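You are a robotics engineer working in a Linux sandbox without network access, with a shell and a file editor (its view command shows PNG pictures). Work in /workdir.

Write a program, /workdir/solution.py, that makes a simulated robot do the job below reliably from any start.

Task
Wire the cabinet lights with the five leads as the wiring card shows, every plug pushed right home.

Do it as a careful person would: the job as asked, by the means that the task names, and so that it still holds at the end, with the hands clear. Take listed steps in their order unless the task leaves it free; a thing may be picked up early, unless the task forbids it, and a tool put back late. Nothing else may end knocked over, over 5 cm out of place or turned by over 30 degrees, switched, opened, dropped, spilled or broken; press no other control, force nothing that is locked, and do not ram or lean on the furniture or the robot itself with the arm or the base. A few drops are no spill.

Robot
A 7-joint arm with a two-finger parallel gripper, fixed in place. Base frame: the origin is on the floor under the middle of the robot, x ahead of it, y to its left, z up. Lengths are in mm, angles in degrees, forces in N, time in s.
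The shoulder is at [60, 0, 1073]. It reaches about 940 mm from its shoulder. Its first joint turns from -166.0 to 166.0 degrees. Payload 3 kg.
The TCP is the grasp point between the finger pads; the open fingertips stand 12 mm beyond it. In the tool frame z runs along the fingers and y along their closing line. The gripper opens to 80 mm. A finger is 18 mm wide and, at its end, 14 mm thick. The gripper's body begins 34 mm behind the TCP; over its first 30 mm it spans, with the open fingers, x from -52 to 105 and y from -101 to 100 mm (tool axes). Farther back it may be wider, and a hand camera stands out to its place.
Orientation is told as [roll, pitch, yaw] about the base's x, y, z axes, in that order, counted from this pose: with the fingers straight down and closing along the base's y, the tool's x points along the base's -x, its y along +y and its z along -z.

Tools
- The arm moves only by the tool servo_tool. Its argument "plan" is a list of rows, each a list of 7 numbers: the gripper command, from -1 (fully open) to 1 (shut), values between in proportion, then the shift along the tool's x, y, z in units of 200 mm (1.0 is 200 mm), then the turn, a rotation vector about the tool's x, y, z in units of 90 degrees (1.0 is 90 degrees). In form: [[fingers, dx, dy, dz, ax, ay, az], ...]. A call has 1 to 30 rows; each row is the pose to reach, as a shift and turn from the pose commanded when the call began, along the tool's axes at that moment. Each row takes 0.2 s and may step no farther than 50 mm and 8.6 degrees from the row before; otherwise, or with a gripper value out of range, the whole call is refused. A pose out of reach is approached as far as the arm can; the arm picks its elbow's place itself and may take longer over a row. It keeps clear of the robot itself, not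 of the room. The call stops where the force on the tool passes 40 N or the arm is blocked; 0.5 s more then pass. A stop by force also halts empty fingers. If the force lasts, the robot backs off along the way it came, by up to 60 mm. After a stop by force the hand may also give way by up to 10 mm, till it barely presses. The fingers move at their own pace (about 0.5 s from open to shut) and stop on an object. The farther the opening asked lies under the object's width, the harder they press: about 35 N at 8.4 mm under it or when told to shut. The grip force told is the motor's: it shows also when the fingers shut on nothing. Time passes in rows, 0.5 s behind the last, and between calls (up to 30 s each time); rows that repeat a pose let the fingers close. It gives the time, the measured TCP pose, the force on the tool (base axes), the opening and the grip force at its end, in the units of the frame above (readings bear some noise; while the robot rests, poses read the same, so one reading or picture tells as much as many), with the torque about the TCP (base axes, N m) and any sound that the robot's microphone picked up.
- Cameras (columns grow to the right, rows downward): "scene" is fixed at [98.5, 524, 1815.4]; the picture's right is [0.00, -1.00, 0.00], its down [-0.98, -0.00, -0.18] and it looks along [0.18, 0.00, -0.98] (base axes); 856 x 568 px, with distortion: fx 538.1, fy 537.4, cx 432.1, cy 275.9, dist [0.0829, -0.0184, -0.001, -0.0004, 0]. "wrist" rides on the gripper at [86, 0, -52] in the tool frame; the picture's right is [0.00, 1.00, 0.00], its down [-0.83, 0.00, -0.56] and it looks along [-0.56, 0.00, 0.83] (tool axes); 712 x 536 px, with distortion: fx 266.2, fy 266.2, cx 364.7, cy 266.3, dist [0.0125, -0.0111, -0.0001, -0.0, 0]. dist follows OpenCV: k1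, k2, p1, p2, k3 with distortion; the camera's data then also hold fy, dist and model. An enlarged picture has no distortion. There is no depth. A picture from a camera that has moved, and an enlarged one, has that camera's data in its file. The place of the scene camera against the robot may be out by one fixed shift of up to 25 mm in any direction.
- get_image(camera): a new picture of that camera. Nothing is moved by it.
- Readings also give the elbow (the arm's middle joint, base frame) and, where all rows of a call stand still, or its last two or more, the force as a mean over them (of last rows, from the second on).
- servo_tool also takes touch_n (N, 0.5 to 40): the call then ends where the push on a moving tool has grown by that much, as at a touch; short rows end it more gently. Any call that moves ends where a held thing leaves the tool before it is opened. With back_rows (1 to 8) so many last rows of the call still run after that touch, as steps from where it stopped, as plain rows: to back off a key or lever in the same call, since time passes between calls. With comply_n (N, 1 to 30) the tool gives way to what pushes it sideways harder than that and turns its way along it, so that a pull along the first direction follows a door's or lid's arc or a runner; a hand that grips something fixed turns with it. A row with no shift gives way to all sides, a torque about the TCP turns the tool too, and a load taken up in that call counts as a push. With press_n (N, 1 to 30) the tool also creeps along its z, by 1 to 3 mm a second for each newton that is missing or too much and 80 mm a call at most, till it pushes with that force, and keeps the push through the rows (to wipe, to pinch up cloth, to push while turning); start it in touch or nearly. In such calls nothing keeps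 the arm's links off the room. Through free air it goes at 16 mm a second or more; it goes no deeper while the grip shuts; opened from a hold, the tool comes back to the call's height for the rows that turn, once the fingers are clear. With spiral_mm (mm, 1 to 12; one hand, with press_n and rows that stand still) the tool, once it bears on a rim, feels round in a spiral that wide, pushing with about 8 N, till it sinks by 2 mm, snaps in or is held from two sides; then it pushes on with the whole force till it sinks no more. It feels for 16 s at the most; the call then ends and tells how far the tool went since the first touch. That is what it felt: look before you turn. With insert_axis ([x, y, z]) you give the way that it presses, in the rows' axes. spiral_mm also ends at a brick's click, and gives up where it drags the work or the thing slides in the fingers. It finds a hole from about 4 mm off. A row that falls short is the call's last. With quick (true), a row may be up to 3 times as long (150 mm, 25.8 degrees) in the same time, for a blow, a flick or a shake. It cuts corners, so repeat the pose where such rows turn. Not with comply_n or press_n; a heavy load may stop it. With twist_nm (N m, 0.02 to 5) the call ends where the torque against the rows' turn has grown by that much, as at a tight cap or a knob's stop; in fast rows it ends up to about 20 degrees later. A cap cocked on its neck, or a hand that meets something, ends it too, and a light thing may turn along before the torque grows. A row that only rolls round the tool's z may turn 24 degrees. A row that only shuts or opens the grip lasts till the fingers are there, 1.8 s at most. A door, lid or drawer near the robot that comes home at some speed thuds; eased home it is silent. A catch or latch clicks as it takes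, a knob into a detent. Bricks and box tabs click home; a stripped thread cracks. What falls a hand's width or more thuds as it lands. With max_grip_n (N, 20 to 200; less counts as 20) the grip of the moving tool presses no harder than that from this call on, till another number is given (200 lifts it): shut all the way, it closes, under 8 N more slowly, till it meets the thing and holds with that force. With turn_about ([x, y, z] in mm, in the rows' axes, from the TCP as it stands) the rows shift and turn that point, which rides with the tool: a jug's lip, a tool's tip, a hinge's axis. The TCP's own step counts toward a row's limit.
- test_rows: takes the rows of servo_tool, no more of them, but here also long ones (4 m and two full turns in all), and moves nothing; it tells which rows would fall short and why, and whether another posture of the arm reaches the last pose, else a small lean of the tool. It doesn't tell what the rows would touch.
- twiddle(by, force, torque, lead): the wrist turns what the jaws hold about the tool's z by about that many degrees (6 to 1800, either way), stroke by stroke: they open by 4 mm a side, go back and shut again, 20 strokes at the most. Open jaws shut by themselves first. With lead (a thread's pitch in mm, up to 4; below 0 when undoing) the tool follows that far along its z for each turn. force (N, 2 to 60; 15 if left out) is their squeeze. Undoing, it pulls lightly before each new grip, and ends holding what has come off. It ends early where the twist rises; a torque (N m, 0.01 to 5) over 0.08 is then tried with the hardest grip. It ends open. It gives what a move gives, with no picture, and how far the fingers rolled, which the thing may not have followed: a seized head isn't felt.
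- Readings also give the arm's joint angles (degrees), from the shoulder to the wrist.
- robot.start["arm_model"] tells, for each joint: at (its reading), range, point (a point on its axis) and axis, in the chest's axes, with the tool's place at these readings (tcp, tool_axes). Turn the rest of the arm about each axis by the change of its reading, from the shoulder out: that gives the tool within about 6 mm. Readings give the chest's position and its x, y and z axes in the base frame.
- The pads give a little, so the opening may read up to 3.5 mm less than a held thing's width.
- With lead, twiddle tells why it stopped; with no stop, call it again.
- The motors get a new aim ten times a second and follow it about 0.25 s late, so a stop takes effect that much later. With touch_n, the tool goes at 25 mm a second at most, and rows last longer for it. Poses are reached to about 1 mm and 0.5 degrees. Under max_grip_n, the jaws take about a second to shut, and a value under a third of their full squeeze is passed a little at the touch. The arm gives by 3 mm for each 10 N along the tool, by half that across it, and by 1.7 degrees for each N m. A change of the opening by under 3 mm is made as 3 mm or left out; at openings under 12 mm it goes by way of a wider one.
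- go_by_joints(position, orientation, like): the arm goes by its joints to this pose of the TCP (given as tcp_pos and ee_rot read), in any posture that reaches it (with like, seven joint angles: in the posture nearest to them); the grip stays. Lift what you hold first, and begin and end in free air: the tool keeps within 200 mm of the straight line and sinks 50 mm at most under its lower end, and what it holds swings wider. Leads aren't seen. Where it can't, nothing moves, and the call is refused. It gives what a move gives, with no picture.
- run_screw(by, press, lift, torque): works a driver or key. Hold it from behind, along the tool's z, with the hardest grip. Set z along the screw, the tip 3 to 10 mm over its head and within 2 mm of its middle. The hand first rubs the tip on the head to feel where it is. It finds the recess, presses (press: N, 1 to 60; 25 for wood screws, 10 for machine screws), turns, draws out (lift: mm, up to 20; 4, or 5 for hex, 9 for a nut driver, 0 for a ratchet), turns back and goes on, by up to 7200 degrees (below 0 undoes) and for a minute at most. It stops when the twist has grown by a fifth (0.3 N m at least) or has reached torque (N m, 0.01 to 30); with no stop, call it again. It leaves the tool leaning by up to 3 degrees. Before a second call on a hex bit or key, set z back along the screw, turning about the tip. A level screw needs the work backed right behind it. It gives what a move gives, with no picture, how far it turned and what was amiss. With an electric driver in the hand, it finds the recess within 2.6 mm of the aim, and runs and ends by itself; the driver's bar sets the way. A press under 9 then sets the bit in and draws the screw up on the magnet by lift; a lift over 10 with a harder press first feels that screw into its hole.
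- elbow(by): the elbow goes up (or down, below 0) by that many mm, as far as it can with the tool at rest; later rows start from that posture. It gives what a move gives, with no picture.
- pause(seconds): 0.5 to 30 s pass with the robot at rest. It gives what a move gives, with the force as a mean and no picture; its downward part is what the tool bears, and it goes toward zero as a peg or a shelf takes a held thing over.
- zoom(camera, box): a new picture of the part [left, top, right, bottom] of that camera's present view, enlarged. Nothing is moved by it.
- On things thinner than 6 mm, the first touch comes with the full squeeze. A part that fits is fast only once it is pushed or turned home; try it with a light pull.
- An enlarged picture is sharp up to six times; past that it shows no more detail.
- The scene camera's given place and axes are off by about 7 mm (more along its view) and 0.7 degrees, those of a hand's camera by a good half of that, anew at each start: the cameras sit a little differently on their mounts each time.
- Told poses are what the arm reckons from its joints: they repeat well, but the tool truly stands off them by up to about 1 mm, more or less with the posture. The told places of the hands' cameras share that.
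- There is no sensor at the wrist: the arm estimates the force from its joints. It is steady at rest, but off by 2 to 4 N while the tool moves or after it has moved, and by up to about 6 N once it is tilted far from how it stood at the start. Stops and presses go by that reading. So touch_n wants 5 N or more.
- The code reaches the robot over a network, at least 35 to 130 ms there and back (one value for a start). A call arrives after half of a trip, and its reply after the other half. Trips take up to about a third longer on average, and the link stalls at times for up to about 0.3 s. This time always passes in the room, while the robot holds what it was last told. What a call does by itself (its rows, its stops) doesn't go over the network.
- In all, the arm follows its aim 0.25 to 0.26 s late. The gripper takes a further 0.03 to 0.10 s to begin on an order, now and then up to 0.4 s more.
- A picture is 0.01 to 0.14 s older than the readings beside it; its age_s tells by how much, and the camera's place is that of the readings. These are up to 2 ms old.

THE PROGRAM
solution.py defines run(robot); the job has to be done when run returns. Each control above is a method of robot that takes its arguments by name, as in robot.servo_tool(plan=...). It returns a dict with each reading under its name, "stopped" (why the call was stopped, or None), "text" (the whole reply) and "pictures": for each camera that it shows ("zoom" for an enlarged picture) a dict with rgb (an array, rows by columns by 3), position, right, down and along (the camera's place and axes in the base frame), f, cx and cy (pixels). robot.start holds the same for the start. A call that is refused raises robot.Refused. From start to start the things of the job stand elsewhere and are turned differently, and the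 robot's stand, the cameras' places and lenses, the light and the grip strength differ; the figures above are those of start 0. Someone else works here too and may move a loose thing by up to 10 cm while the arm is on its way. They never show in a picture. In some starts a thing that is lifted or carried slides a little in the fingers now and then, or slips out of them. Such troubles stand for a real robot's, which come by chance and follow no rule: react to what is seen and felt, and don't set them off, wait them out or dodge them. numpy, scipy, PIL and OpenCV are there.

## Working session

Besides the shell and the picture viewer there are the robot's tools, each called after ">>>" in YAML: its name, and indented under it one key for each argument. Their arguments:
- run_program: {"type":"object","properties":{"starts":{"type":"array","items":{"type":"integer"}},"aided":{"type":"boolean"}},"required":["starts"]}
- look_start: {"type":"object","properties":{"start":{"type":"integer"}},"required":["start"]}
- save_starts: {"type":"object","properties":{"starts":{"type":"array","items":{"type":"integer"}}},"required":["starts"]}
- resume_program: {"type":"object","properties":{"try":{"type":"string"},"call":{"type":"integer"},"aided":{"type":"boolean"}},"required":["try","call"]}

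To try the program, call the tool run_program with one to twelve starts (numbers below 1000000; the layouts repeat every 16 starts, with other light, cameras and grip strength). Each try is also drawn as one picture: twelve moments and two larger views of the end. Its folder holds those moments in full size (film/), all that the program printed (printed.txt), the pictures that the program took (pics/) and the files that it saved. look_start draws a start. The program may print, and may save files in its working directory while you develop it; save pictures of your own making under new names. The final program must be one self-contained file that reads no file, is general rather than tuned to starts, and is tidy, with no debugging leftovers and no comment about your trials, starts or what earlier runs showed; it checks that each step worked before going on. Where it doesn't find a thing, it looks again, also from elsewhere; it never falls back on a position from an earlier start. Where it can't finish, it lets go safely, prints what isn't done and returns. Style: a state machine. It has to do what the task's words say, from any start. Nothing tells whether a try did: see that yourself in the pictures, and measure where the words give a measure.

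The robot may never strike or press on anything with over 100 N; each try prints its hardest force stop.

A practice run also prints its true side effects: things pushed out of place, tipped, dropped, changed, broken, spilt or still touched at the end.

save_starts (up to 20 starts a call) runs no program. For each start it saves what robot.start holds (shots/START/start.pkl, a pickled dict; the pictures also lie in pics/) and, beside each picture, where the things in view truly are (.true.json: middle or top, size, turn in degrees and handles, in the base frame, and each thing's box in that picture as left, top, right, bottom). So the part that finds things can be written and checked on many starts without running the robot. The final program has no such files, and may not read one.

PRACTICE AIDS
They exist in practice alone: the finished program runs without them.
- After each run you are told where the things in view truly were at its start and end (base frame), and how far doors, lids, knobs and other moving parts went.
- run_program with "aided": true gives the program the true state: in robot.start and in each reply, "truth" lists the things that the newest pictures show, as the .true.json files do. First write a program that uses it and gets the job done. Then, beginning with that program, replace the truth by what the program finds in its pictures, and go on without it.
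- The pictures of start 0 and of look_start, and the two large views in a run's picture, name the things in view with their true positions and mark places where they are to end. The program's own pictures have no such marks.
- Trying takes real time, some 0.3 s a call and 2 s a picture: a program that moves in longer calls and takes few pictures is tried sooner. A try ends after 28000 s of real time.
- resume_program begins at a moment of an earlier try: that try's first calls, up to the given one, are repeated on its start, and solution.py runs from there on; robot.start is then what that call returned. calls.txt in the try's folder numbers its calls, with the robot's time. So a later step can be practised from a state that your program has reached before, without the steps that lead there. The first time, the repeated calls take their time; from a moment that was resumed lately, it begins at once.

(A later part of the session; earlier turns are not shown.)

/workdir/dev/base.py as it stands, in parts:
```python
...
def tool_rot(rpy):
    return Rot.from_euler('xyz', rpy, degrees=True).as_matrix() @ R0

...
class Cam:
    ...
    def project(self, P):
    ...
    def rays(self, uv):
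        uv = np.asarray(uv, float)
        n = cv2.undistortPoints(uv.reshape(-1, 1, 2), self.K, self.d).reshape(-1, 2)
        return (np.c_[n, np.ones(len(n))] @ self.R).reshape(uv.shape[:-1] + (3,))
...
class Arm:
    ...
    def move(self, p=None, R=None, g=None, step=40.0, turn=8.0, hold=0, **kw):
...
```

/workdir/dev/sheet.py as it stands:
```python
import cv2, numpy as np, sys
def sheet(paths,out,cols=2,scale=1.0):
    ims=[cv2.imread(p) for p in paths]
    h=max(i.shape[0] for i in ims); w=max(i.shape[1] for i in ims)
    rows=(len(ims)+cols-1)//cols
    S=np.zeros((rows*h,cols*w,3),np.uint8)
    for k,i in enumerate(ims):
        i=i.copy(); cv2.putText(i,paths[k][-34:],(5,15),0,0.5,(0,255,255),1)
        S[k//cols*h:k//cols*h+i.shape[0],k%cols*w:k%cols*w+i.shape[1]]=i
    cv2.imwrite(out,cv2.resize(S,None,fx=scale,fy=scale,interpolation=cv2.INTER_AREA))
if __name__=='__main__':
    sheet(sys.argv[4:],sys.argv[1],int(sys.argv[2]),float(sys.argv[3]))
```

>>> run_program:
  starts: [0]

```text
start 0: the program ran to its end; ended at 19 s after 22 calls; force stops 0; side effects: none; picture: runs/003_start0/film.png
truly, at the start (base frame, mm): red lead middle [67.0, 750.0, 743.0]; red plug middle [135.0, 739.0, 747.0], turned -124.0 degrees; red plug middle [103.0, 691.0, 747.0], turned -124.0 degrees; blue lead middle [169.0, 633.0, 743.0]; blue plug middle [238.0, 624.0, 747.0], turned -122.0 degrees; blue plug middle [207.0, 575.0, 747.0], turned -122.0 degrees; white lead middle [270.0, 565.0, 743.0]; white plug middle [344.0, 541.0, 747.0], turned -108.0 degrees; white plug middle [327.0, 486.0, 747.0], turned -108.0 degrees; white lead middle [353.0, 415.0, 743.0]; white plug middle [394.0, 327.0, 747.0], turned -164.0 degrees; white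 plug middle [338.0, 311.0, 747.0], turned -164.0 degrees; white lead middle [630.0, 201.0, 743.0]; white plug middle [703.0, 130.0, 747.0], turned -151.0 degrees; white plug middle [653.0, 102.0, 747.0], turned -151.0 degrees
truly, at the end (base frame, mm): red lead middle [67.0, 750.0, 743.0]; red plug middle [135.0, 739.0, 747.0], turned -124.0 degrees; red plug middle [103.0, 691.0, 747.0], turned -124.0 degrees; blue lead middle [169.0, 633.0, 743.0]; blue plug middle [238.0, 624.0, 747.0], turned -122.0 degrees; blue plug middle [207.0, 575.0, 747.0], turned -122.0 degrees; white lead middle [270.0, 565.0, 743.0]; white plug middle [344.0, 541.0, 747.0], turned -108.0 degrees; white plug middle [327.0, 486.0, 747.0], turned -108.0 degrees; white lead middle [353.0, 415.0, 743.0]; white plug middle [394.0, 327.0, 747.0], turned -164.0 degrees; white plug middle [338.0, 311.0, 747.0], turned -164.0 degrees; white lead middle [630.0, 201.0, 743.0]; white plug middle [703.0, 130.0, 747.0], turned -151.0 degrees; white plug middle [653.0, 102.0, 747.0], turned -151.0 degrees
orce: [-0.6, -0.3, 0.1]
moment: [0.09, 0.0, -0.03]
gripper_width: 80.1
finger_force: 0.0
joint angles: [49.1, 31.3, 33.1, 98.6, -19.9, 56.5, 44.6]
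elbow: [171.8, 197.9, 1306.9]
joints allow a turn about the tool's z of: [80.0, -270.0]
chest position: [-0.1, -0.0, 1072.9]
chest axes: [[1.0, 0.0, 0.0001], [0.0, 1.0, 0.0], [-0.0001, 0.0, 1.0]]
{'stopped': None, 'clock': 2.0, 'tcp_pos': [202.9, 646.4, 949.9], 'ee_rot': [-0.3, 0.3, 45.0], 'wrist_force': [-0.6, -0.3, 0.1], 'moment': [0.09, 0.0, -0.03], 'gripper_width': 80.1, 'finger_force': 0.0, 'joint angles': [49.1, 31.3, 33.1, 98.6, -19.9, 56.5, 44.6], 'elbow': [171.8, 197.9, 1306.9], "joints allow a turn about the tool's z of": [80.0, -270.0], 'chest position': [-0.1, -0.0, 1072.9], 'chest axes': [[1.0, 0.0, 0.0001], [0.0, 1.0, 0.0], [-0.0001, 0.0, 1.0]]} []
[209.5, 653.4, 830.0] [53.2, 43.3, 27.2, 97.5, -26.0, 45.9, 47.8] 3.4
{'position': array([149.2, 592.1, 882.1]), 'right': array([-0.7034,  0.7108, -0.0041]), 'down': array([0.588 , 0.585 , 0.5587]), 'along': array([ 0.3995,  0.3906, -0.8294]), 'f': 791.4, 'cx': 354.9, 'cy': 347.2, 'age_s': 0.1, 'rgb': (539, 712, 3)}
[300.8, 560.5, 830.3] [40.1, 34.5, 27.2, 112.8, -24.5, 38.5, 38.0] 5.0
{'position': array([240.6, 499.7, 882.5]), 'right': array([-7.023e-01,  7.119e-01,  6.000e-04]), 'down': array([0.5899, 0.5814, 0.5603]), 'along': array([ 0.3985,  0.3938, -0.8283]), 'f': 791.4, 'cx': 354.9, 'cy': 347.2, 'age_s': 0.124, 'rgb': (539, 712, 3)}
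[392.1, 469.1, 830.5] [27.6, 29.4, 26.4, 121.1, -22.6, 34.2, 25.3] 6.6
{'position': array([332.4, 407.6, 882.5]), 'right': array([-7.021e-01,  7.121e-01,  4.000e-04]), 'down': array([0.5899, 0.5813, 0.5605]), 'along': array([ 0.3988,  0.3937, -0.8282]), 'f': 791.4, 'cx': 354.9, 'cy': 347.2, 'age_s': 0.124, 'rgb': (539, 712, 3)}
[490.8, 368.7, 830.5] [15.1, 28.0, 24.6, 122.8, -20.6, 33.1, 9.9] 8.1
{'position': array([430.8, 307.1, 882.2]), 'right': array([-7.026e-01,  7.116e-01,  3.000e-04]), 'down': array([0.5896, 0.5818, 0.5602]), 'along': array([ 0.3985,  0.3937, -0.8283]), 'f': 791.4, 'cx': 354.9, 'cy': 347.2, 'age_s': 0.105, 'rgb': (539, 712, 3)}
[589.6, 269.3, 830.9] [3.5, 31.2, 23.3, 116.8, -20.3, 35.9, -4.3] 9.7
{'position': array([529.6, 207.8, 882.3]), 'right': array([-7.029e-01,  7.112e-01,  4.000e-04]), 'down': array([0.5893, 0.582 , 0.5602]), 'along': array([ 0.3982,  0.3941, -0.8284]), 'f': 791.4, 'cx': 354.9, 'cy': 347.2, 'age_s': 0.115, 'rgb': (539, 712, 3)}
2.97 times; it has an f, cx and cy of its own
```

```bash
cd /workdir; ls runs/003_start0 runs/003_start0/pics; cat runs/003_start0/calls.txt; python3 dev/sheet.py dev/a.png 2 1 $(ls runs/003_start0/pics/*wrist*.png runs/003_start0/pics/*zoom*.png | sort | sed -n 2,7p)
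```

```text
runs/003_start0:
calls.txt
film
film.png
pics
printed.txt
solution.py

runs/003_start0/pics:
000_scene.json
000_scene.png
000_wrist.json
000_wrist.png
003_wrist.json
003_wrist.png
004_zoom.json
004_zoom.png
006_wrist.json
006_wrist.png
008_zoom.json
008_zoom.png
010_wrist.json
010_wrist.png
011_zoom.json
011_zoom.png
013_wrist.json
013_wrist.png
014_zoom.json
014_zoom.png
016_wrist.json
016_wrist.png
017_zoom.json
017_zoom.png
021_wrist.json
021_wrist.png
022_zoom.json
022_zoom.png
023_zoom.json
023_zoom.png
1 2.0 s servo_tool
2 3.4 s servo_tool
3 3.5 s get_image
4 3.6 s zoom
5 5.0 s servo_tool
6 5.0 s get_image
7 5.2 s zoom
8 6.6 s servo_tool
9 6.6 s get_image
10 6.8 s zoom
11 8.1 s servo_tool
12 8.2 s get_image
13 8.3 s zoom
14 9.7 s servo_tool
15 9.8 s get_image
16 9.9 s zoom
17 14.7 s servo_tool
18 16.6 s servo_tool
19 16.7 s get_image
20 16.9 s zoom
21 17.0 s zoom
22 18.6 s servo_tool
```

View /workdir/dev/a.png

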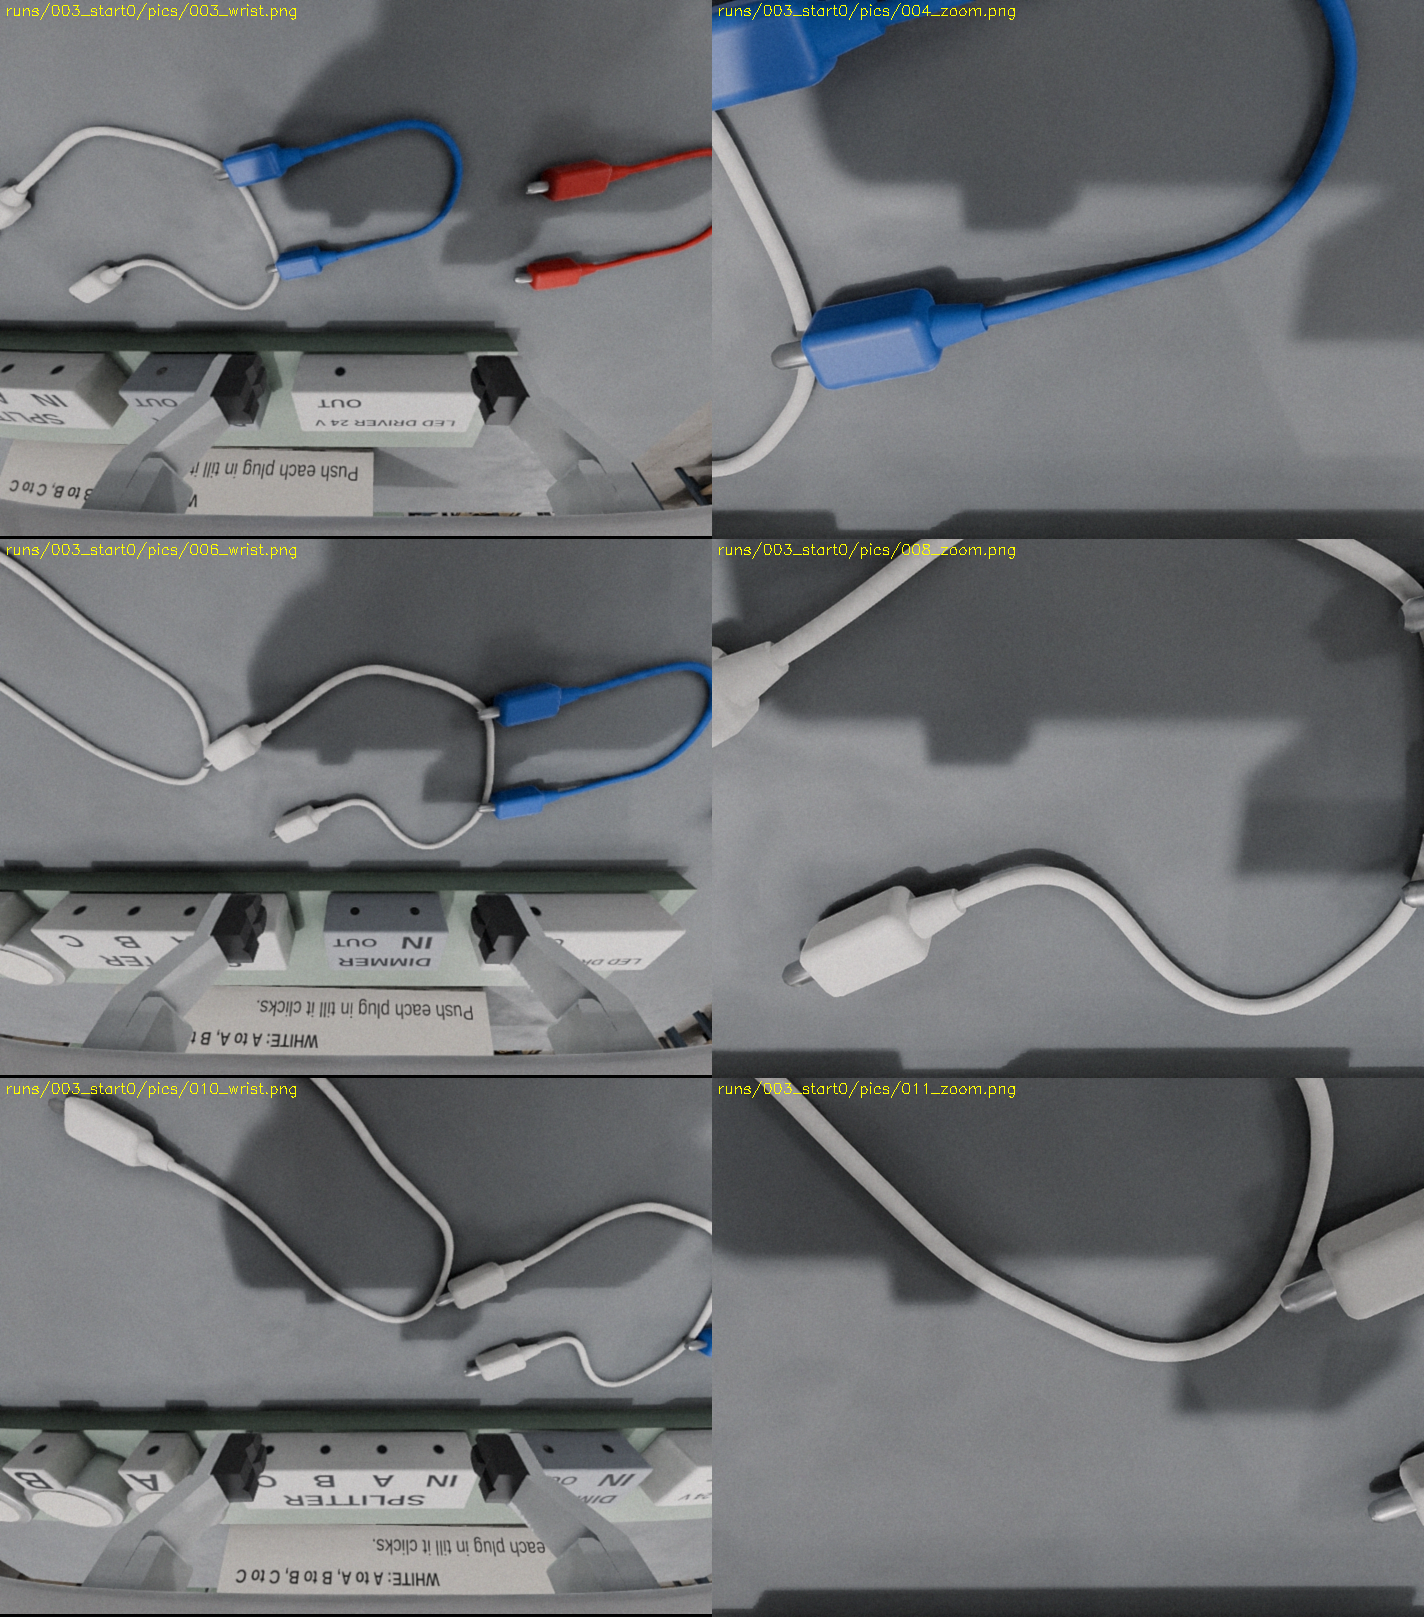

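```bash
cd /workdir; P=runs/003_start0/pics; python3 dev/sheet.py dev/a.png 2 1 $P/013_wrist.png $P/016_wrist.png $P/021_wrist.png $P/022_zoom.png $P/023_zoom.png
```

```text
(no output)
```

View /workdir/dev/a.png

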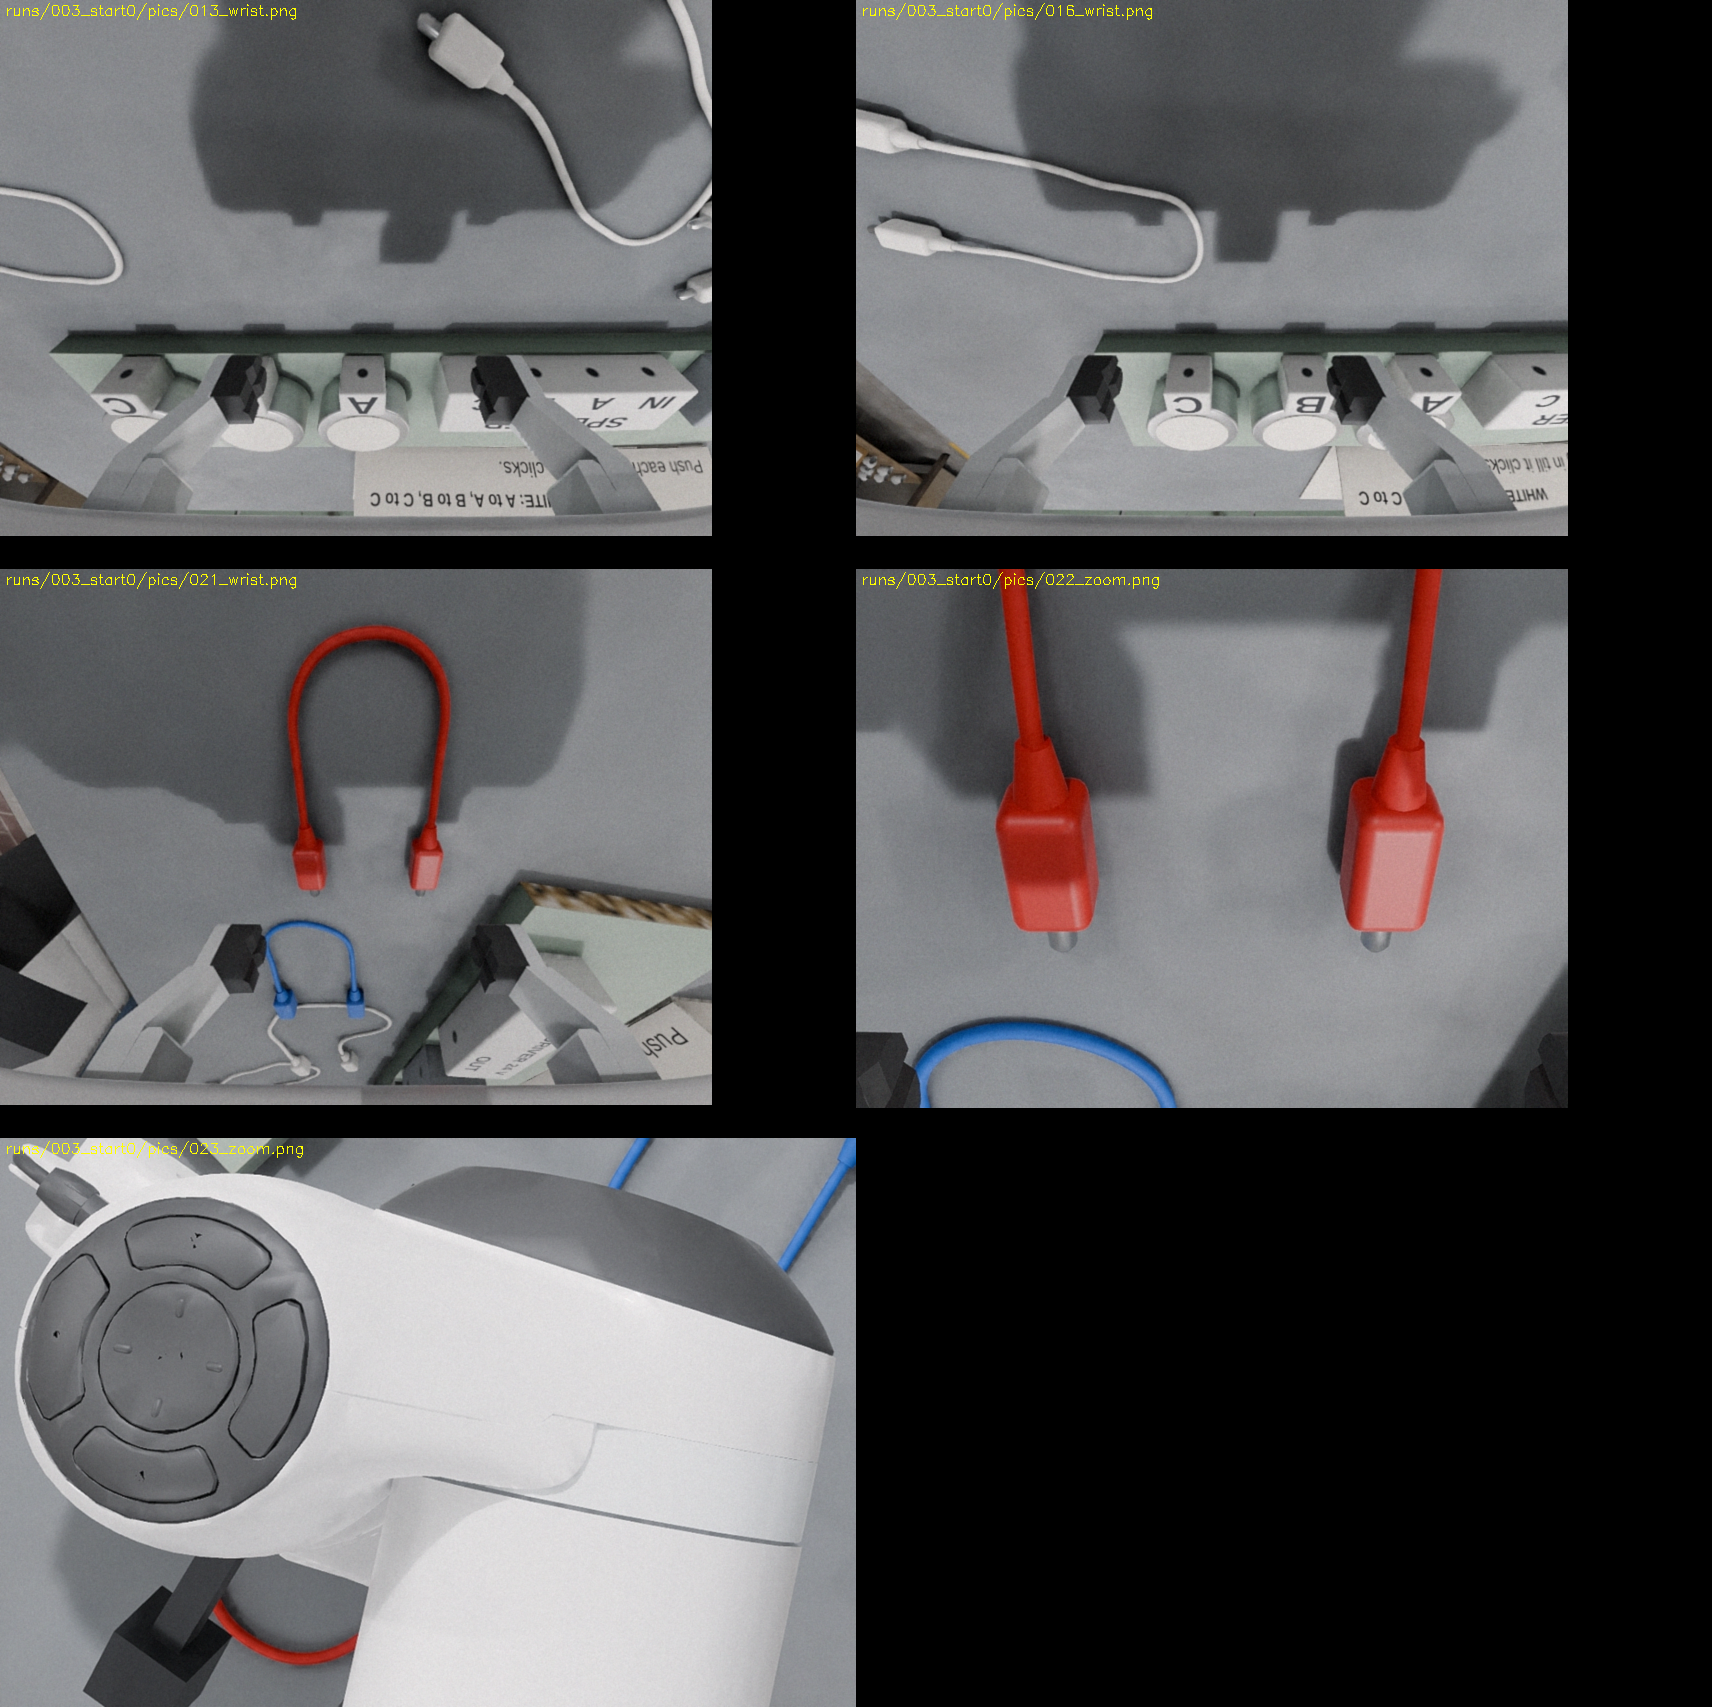

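View /workdir/runs/003_start0/film.png

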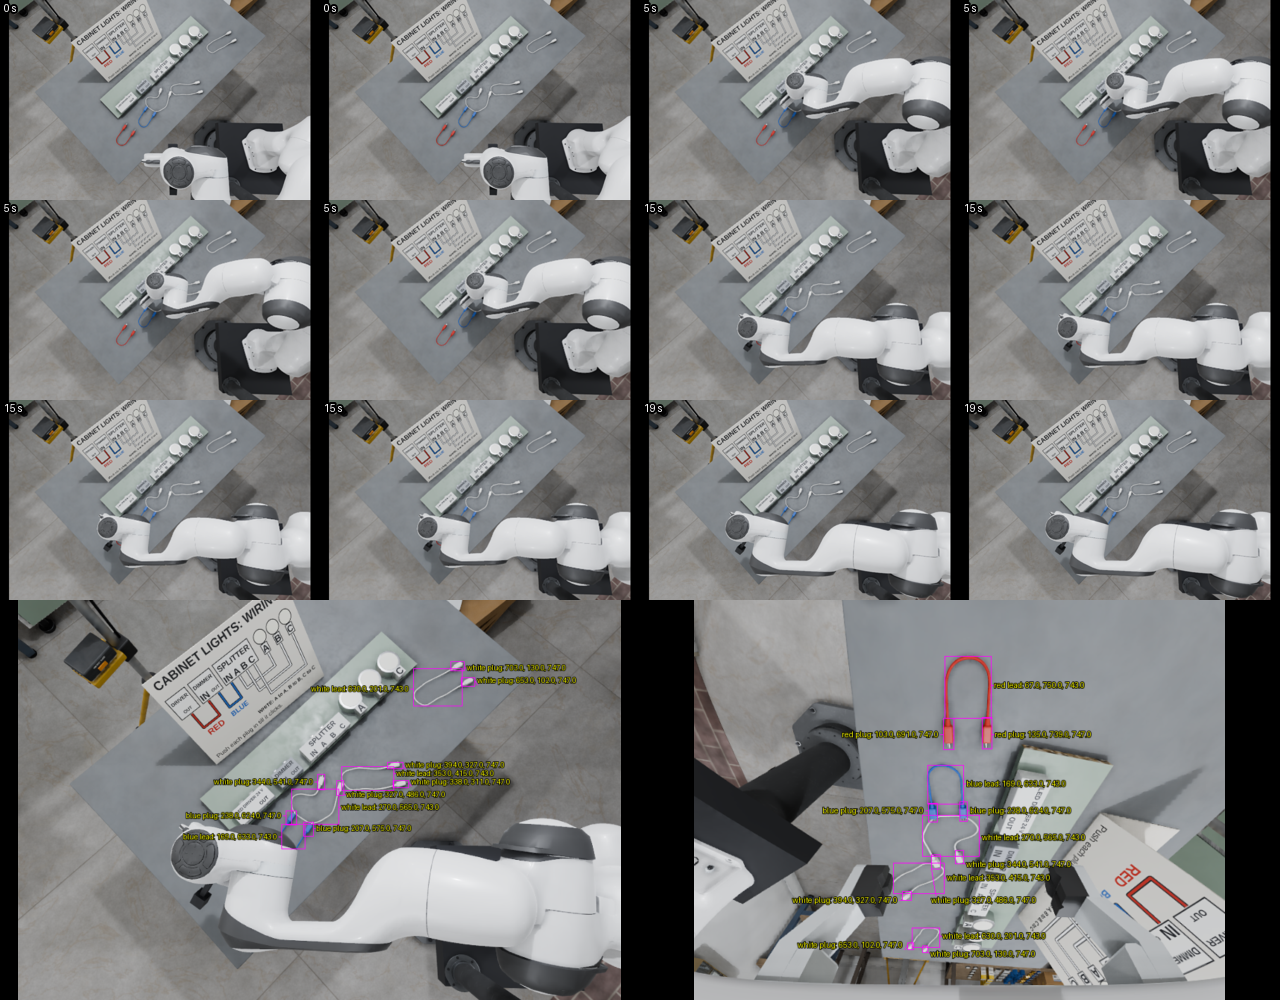

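```bash
cd /workdir; cat > dev/util.py <<'E'
import sys, json, glob, pickle, os
sys.path.insert(0,'/workdir/dev')
from base import *
def loadpic(path):
    path=path.replace('.png','').replace('.json','')
    d=json.load(open(path+'.json')); d['rgb']=cv2.imread(path+'.png')[...,::-1].copy()
    return d
def tri(obs):
    A=np.zeros((3,3)); b=np.zeros(3)
    for c,uv in obs:
        r=c.rays(np.array(uv,float)); r/=np.linalg.norm(r)
        M=np.eye(3)-np.outer(r,r); A+=M; b+=M@c.p
    P=np.linalg.solve(A,b)
    return P,[np.round(c.project(P)-uv,1) for c,uv in obs]
E
cat > dev/t2.py <<'E'
from util import *
P='/workdir/runs/003_start0/pics/'
C={k:Cam(loadpic(P+f'{k:03d}_wrist')) for k in (3,6,10,13,16,21)}
def ref(c,uv):
    g=c.rgb.astype(float).mean(2); x,y=map(int,uv); w=g[y-7:y+8,x-8:x+9]
    m=np.clip((np.median(w)+w.min())/2-w,0,None); yy,xx=np.mgrid[y-7:y+8,x-8:x+9]
    return np.array([(m*xx).sum(),(m*yy).sum()])/m.sum()
obs={'drv':[(3,(340,371)),(6,(536,372)),(21,(455,466))],
'din':[(6,(415,372)),(10,(607,371))],
'dout':[(3,(161,370)),(6,(355,372)),(10,(547,371))],
'sin':[(3,(58,370)),(10,(438,371)),(13,(649,371))],
'sa':[(3,(8,369)),(6,(190,372)),(10,(382,371)),(13,(593,372))],
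'sb':[(6,(135,372)),(10,(325,371)),(13,(536,372))],
'sc':[(6,(80,372)),(10,(270,372)),(16,(681,371))],
'la':[(10,(153,371)),(13,(363,373)),(16,(570,372))],
'lb':[(10,(41,371)),(16,(451,373))],
'lc':[(13,(126,373)),(16,(332,373))]}
R={}
for k,o in obs.items():
    p,e=tri([(C[i],ref(C[i],uv)) for i,uv in o]); R[k]=p; print(k,p.round(1),e)
d=R['lc']-R['drv']; d[2]=0; d/=np.linalg.norm(d); n=np.array([-d[1],d[0],0]); print(d,np.degrees(np.arctan2(n[1],n[0])))
for k,p in R.items(): print(k,round((p-R['drv'])@d,1),round((p-R['drv'])@n,1),round(p[2],1))
E
cd dev; python3 t2.py; python3 - <<'E'
from util import *
# rectify all scene pictures about the board
ims=[]
for i in range(16):
    s=pickle.load(open(f'/workdir/shots/{i}/start.pkl','rb')); c=Cam(s['pictures']['scene'])
    xs,ys=np.meshgrid(np.arange(1100,-200,-2.0),np.arange(1100,-300,-2.0),indexing='ij')
    uv=c.project(np.stack([xs,ys,np.full_like(xs,758)],-1)).astype(np.float32)
    im=cv2.remap(c.rgb,uv[...,0],uv[...,1],cv2.INTER_LINEAR)
    ims.append(im)
S=np.vstack([np.hstack(ims[k*4:k*4+4]) for k in range(4)])
cv2.imwrite('a.png',cv2.resize(S[...,::-1],None,fx=.7,fy=.7,interpolation=cv2.INTER_AREA))
E
```

```text
drv [272.8 690.3 774.7] [array([-0.3,  1. ]), array([ 0.1, -1. ]), array([ 0.1, -0.1])]
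din [330.5 635.  773.6] [array([-0. , -0.3]), array([0.1, 0.3])]
dout [358.4 606.4 773.5] [array([-0.6,  1.6]), array([ 0.3, -0.6]), array([-0.4, -1. ])]
sin [410.  554.6 773.2] [array([-0.9,  0.7]), array([ 1. , -0.3]), array([-1.3, -0.4])]
sa [437.1 527.7 773.1] [array([-1.1,  0.7]), array([ 0.2, -0.2]), array([ 0.9, -0.3]), array([-1.1, -0.3])]
sb [463.6 500.5 773.5] [array([-0.9,  0.3]), array([ 1. , -0.1]), array([-0.7, -0.2])]
sc [491.  473.5 773.1] [array([-1.3,  0.3]), array([ 1., -0.]), array([-0.7, -0.3])]
la [546.  418.4 773.3] [array([0.3, 0.1]), array([-0.4, -0.1]), array([0.3, 0. ])]
lb [603.1 361.7 772.8] [array([ 0., -0.]), array([0., 0.])]
lc [660.4 305.4 772.3] [array([ 0.1, -0.2]), array([-0. ,  0.2])]
[ 0.70961851 -0.7045861   0.        ] 45.20388487424918
drv 0.0 0.0 774.7
din 79.9 1.5 773.6
dout 119.9 0.8 773.5
sin 193.0 0.4 773.2
sa 231.1 0.4 773.1
sb 269.1 -0.2 773.5
sc 307.6 -0.0 773.1
la 385.5 -0.4 773.3
lb 465.9 -0.4 772.8
lc 546.2 0.0 772.3
```

View /workdir/dev/a.png

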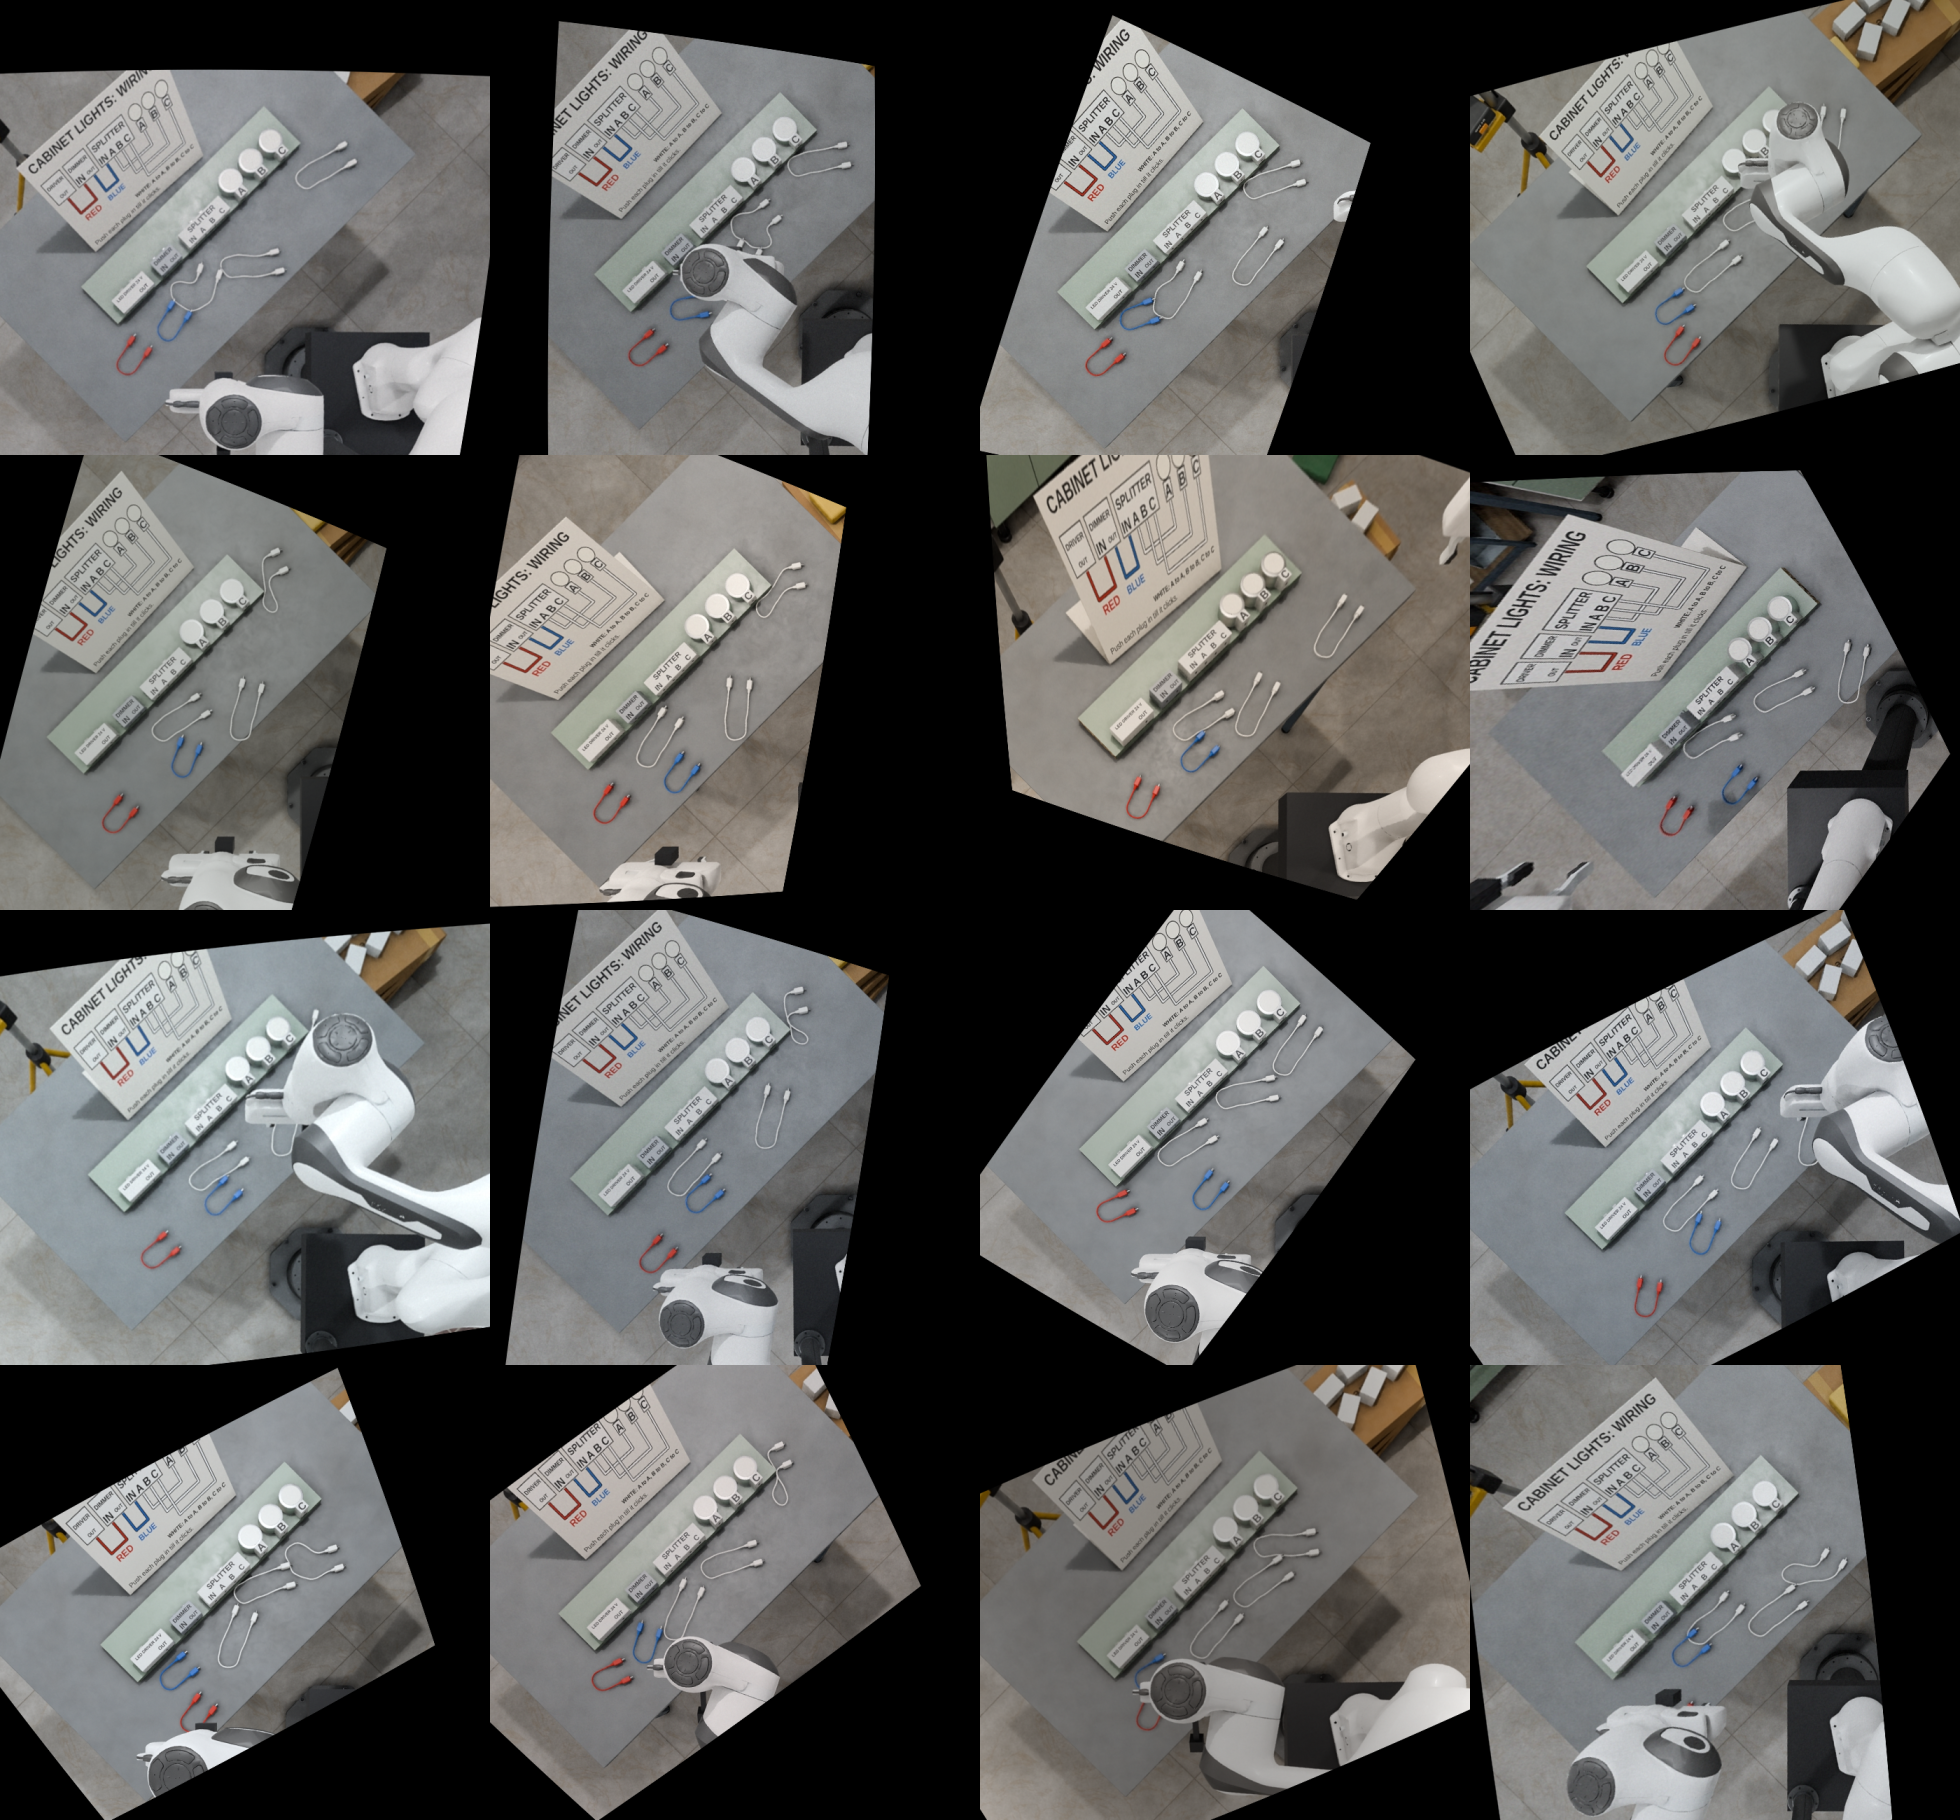

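```bash
cd /workdir; cat dev/base.py > solution.py; cat >> solution.py <<'E'

def show(tag, r):
    print(tag, {k: v for k, v in r.items() if k in ('stopped','clock','tcp_pos','ee_rot','wrist_force','moment','gripper_width','finger_force') or 'sound' in k}, [l for l in r['text'].split('\n') if ':' not in l or 'sound' in l])

def G(w): return 1 - w / 40.0

def run(robot):
    a = Arm(robot)
    yaw = 45.2
    n = np.array([math.cos(math.radians(yaw)), math.sin(math.radians(yaw)), 0]); u = np.array([n[1], -n[0], 0])
    Z = np.array([0, 0, 1.0])
    S = np.array([273.5, 691.5, 773.3])
    R = tool_rot([0, 0, yaw])
    py = -34
    d = np.array([math.cos(math.radians(py)), math.sin(math.radians(py)), 0])
    P = np.array([135, 739, 753.5]) - d * 1
    show('over', a.move(P + Z * 100, tool_rot([0, 0, py]), g=G(32)))
    show('over', a.move(P + Z * 15))
    show('down', a.move(P, step=8))
    robot.zoom(camera='wrist', box=[305, 320, 425, 410])
    show('grip', a.move(P, g=1, hold=3))
    robot.zoom(camera='wrist', box=[305, 320, 425, 410])
    show('lift', a.move(P + Z * 45, step=20))
    robot.zoom(camera='wrist', box=[305, 320, 425, 410])
    show('carry', a.move(S - n * 60 + Z * 25, R, step=25))
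    robot.get_image(camera='wrist')
    robot.zoom(camera='wrist', box=[305, 320, 425, 410])
    show('pre', a.move(S - n * 32 + Z * 6.5, R, step=25))
    robot.zoom(camera='wrist', box=[305, 320, 425, 410])
    for k in range(28, 8, -2):
        r = a.move(S - n * k + Z * 6.5, R, hold=2)
        show(f'in {k}', r)
        if k in (24, 20, 14): robot.zoom(camera='wrist', box=[305, 320, 425, 410])
        if np.linalg.norm(r['wrist_force']) > 25 or r['stopped']: break
    print(r['text'])
    robot.get_image(camera='scene')
E
```

```text
(no output)
```

>>> run_program:
  starts: [0]

```text
start 0: the program ran to its end; ended at 24 s after 27 calls; force stops 0; side effects: led red a is still touched; picture: runs/004_start0/film.png
truly, at the start (base frame, mm): red lead middle [67.0, 750.0, 743.0]; red plug middle [135.0, 739.0, 747.0], turned -124.0 degrees; red plug middle [103.0, 691.0, 747.0], turned -124.0 degrees; blue lead middle [169.0, 633.0, 743.0]; blue plug middle [238.0, 624.0, 747.0], turned -122.0 degrees; blue plug middle [207.0, 575.0, 747.0], turned -122.0 degrees; white lead middle [270.0, 565.0, 743.0]; white plug middle [344.0, 541.0, 747.0], turned -108.0 degrees; white plug middle [327.0, 486.0, 747.0], turned -108.0 degrees; white lead middle [353.0, 415.0, 743.0]; white plug middle [394.0, 327.0, 747.0], turned -164.0 degrees; white plug middle [338.0, 311.0, 747.0], turned -164.0 degrees; white lead middle [630.0, 201.0, 743.0]; white plug middle [703.0, 130.0, 747.0], turned -151.0 degrees; white plug middle [653.0, 102.0, 747.0], turned -151.0 degrees
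truly, at the end (base frame, mm): red lead middle [216.0, 621.0, 769.0]; red plug middle [263.0, 680.0, 773.0], turned -45.0 degrees; red plug middle [166.0, 647.0, 747.0], turned 122.0 degrees; blue lead middle [169.0, 633.0, 743.0]; blue plug middle [238.0, 624.0, 747.0], turned -122.0 degrees; blue plug middle [208.0, 575.0, 747.0], turned -122.0 degrees; white lead middle [270.0, 565.0, 743.0]; white plug middle [344.0, 541.0, 747.0], turned -108.0 degrees; white plug middle [327.0, 486.0, 747.0], turned -108.0 degrees; white lead middle [353.0, 415.0, 743.0]; white plug middle [394.0, 327.0, 747.0], turned -164.0 degrees; white lead middle [630.0, 201.0, 743.0]; white plug middle [703.0, 130.0, 747.0], turned -151.0 degrees; white plug middle [653.0, 102.0, 747.0], turned -151.0 degrees; wiring card middle [605.0, 753.0, 873.0], turned -48.0 degrees
1.1, -1.8, 0.4], 'moment': [0.06, -0.14, 0.09], 'gripper_width': 13.3, 'finger_force': 35.2} []
in 26 {'stopped': None, 'clock': 13.9, 'tcp_pos': [255.2, 672.7, 779.5], 'ee_rot': [0.1, 0.1, 45.0], 'wrist_force': [-0.4, -2.6, -1.0], 'moment': [0.06, -0.06, 0.13], 'gripper_width': 13.3, 'finger_force': 34.2} []
in 24 {'stopped': None, 'clock': 15.0, 'tcp_pos': [256.1, 673.4, 779.3], 'ee_rot': [0.1, 0.2, 45.1], 'wrist_force': [-2.0, -3.8, -1.5], 'moment': [0.02, -0.05, 0.08], 'gripper_width': 13.3, 'finger_force': 34.8} []
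in 22 {'stopped': None, 'clock': 16.4, 'tcp_pos': [257.3, 674.7, 779.4], 'ee_rot': [0.1, 0.2, 45.1], 'wrist_force': [-2.9, -5.4, -1.2], 'moment': [-0.05, 0.0, 0.02], 'gripper_width': 13.3, 'finger_force': 35.0} []
in 20 {'stopped': None, 'clock': 17.6, 'tcp_pos': [257.8, 675.5, 779.4], 'ee_rot': [0.1, 0.2, 45.0], 'wrist_force': [-4.0, -7.5, -0.4], 'moment': [0.0, -0.02, 0.02], 'gripper_width': 13.3, 'finger_force': 35.0} []
in 18 {'stopped': None, 'clock': 18.9, 'tcp_pos': [259.0, 676.3, 779.5], 'ee_rot': [0.0, 0.4, 45.0], 'wrist_force': [-6.0, -11.1, 1.0], 'moment': [0.03, -0.06, -0.03], 'gripper_width': 13.3, 'finger_force': 35.1} []
in 16 {'stopped': None, 'clock': 20.1, 'tcp_pos': [259.2, 676.6, 779.5], 'ee_rot': [0.0, 0.4, 45.0], 'wrist_force': [-7.5, -13.4, 2.0], 'moment': [0.0, -0.1, -0.07], 'gripper_width': 13.3, 'finger_force': 35.0} []
in 14 {'stopped': None, 'clock': 21.2, 'tcp_pos': [261.6, 678.9, 779.4], 'ee_rot': [0.0, 0.4, 45.0], 'wrist_force': [-5.7, -10.8, 0.7], 'moment': [-0.05, -0.09, -0.03], 'gripper_width': 13.3, 'finger_force': 34.9} []
in 12 {'stopped': None, 'clock': 22.5, 'tcp_pos': [262.0, 679.5, 779.6], 'ee_rot': [-0.1, 0.4, 45.1], 'wrist_force': [-7.8, -14.8, 1.9], 'moment': [-0.1, -0.11, 0.03], 'gripper_width': 13.3, 'finger_force': 34.9} []
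in 10 {'stopped': None, 'clock': 23.7, 'tcp_pos': [262.0, 679.5, 779.6], 'ee_rot': [-0.1, 0.4, 45.1], 'wrist_force': [-11.3, -20.6, 3.8], 'moment': [-0.07, -0.16, 0.03], 'gripper_width': 13.3, 'finger_force': 35.6} []
clock: 23.7
tcp_pos: [262.0, 679.5, 779.6]
ee_rot: [-0.1, 0.4, 45.1]
wrist_force: [-11.3, -20.6, 3.8]
mean force: [-11.21, -20.26, 3.67]
moment: [-0.07, -0.16, 0.03]
gripper_width: 13.3
finger_force: 35.6
joint angles: [68.9, 51.3, 5.5, 85.1, -6.0, 44.3, 31.6]
elbow: [160.0, 281.0, 1205.8]
joints allow a turn about the tool's z of: [110.0, -260.0]
chest position: [-0.2, -0.5, 1072.9]
chest axes: [[1.0, 0.0, 0.0003], [0.0, 1.0, 0.0005], [-0.0003, -0.0005, 1.0]]
```

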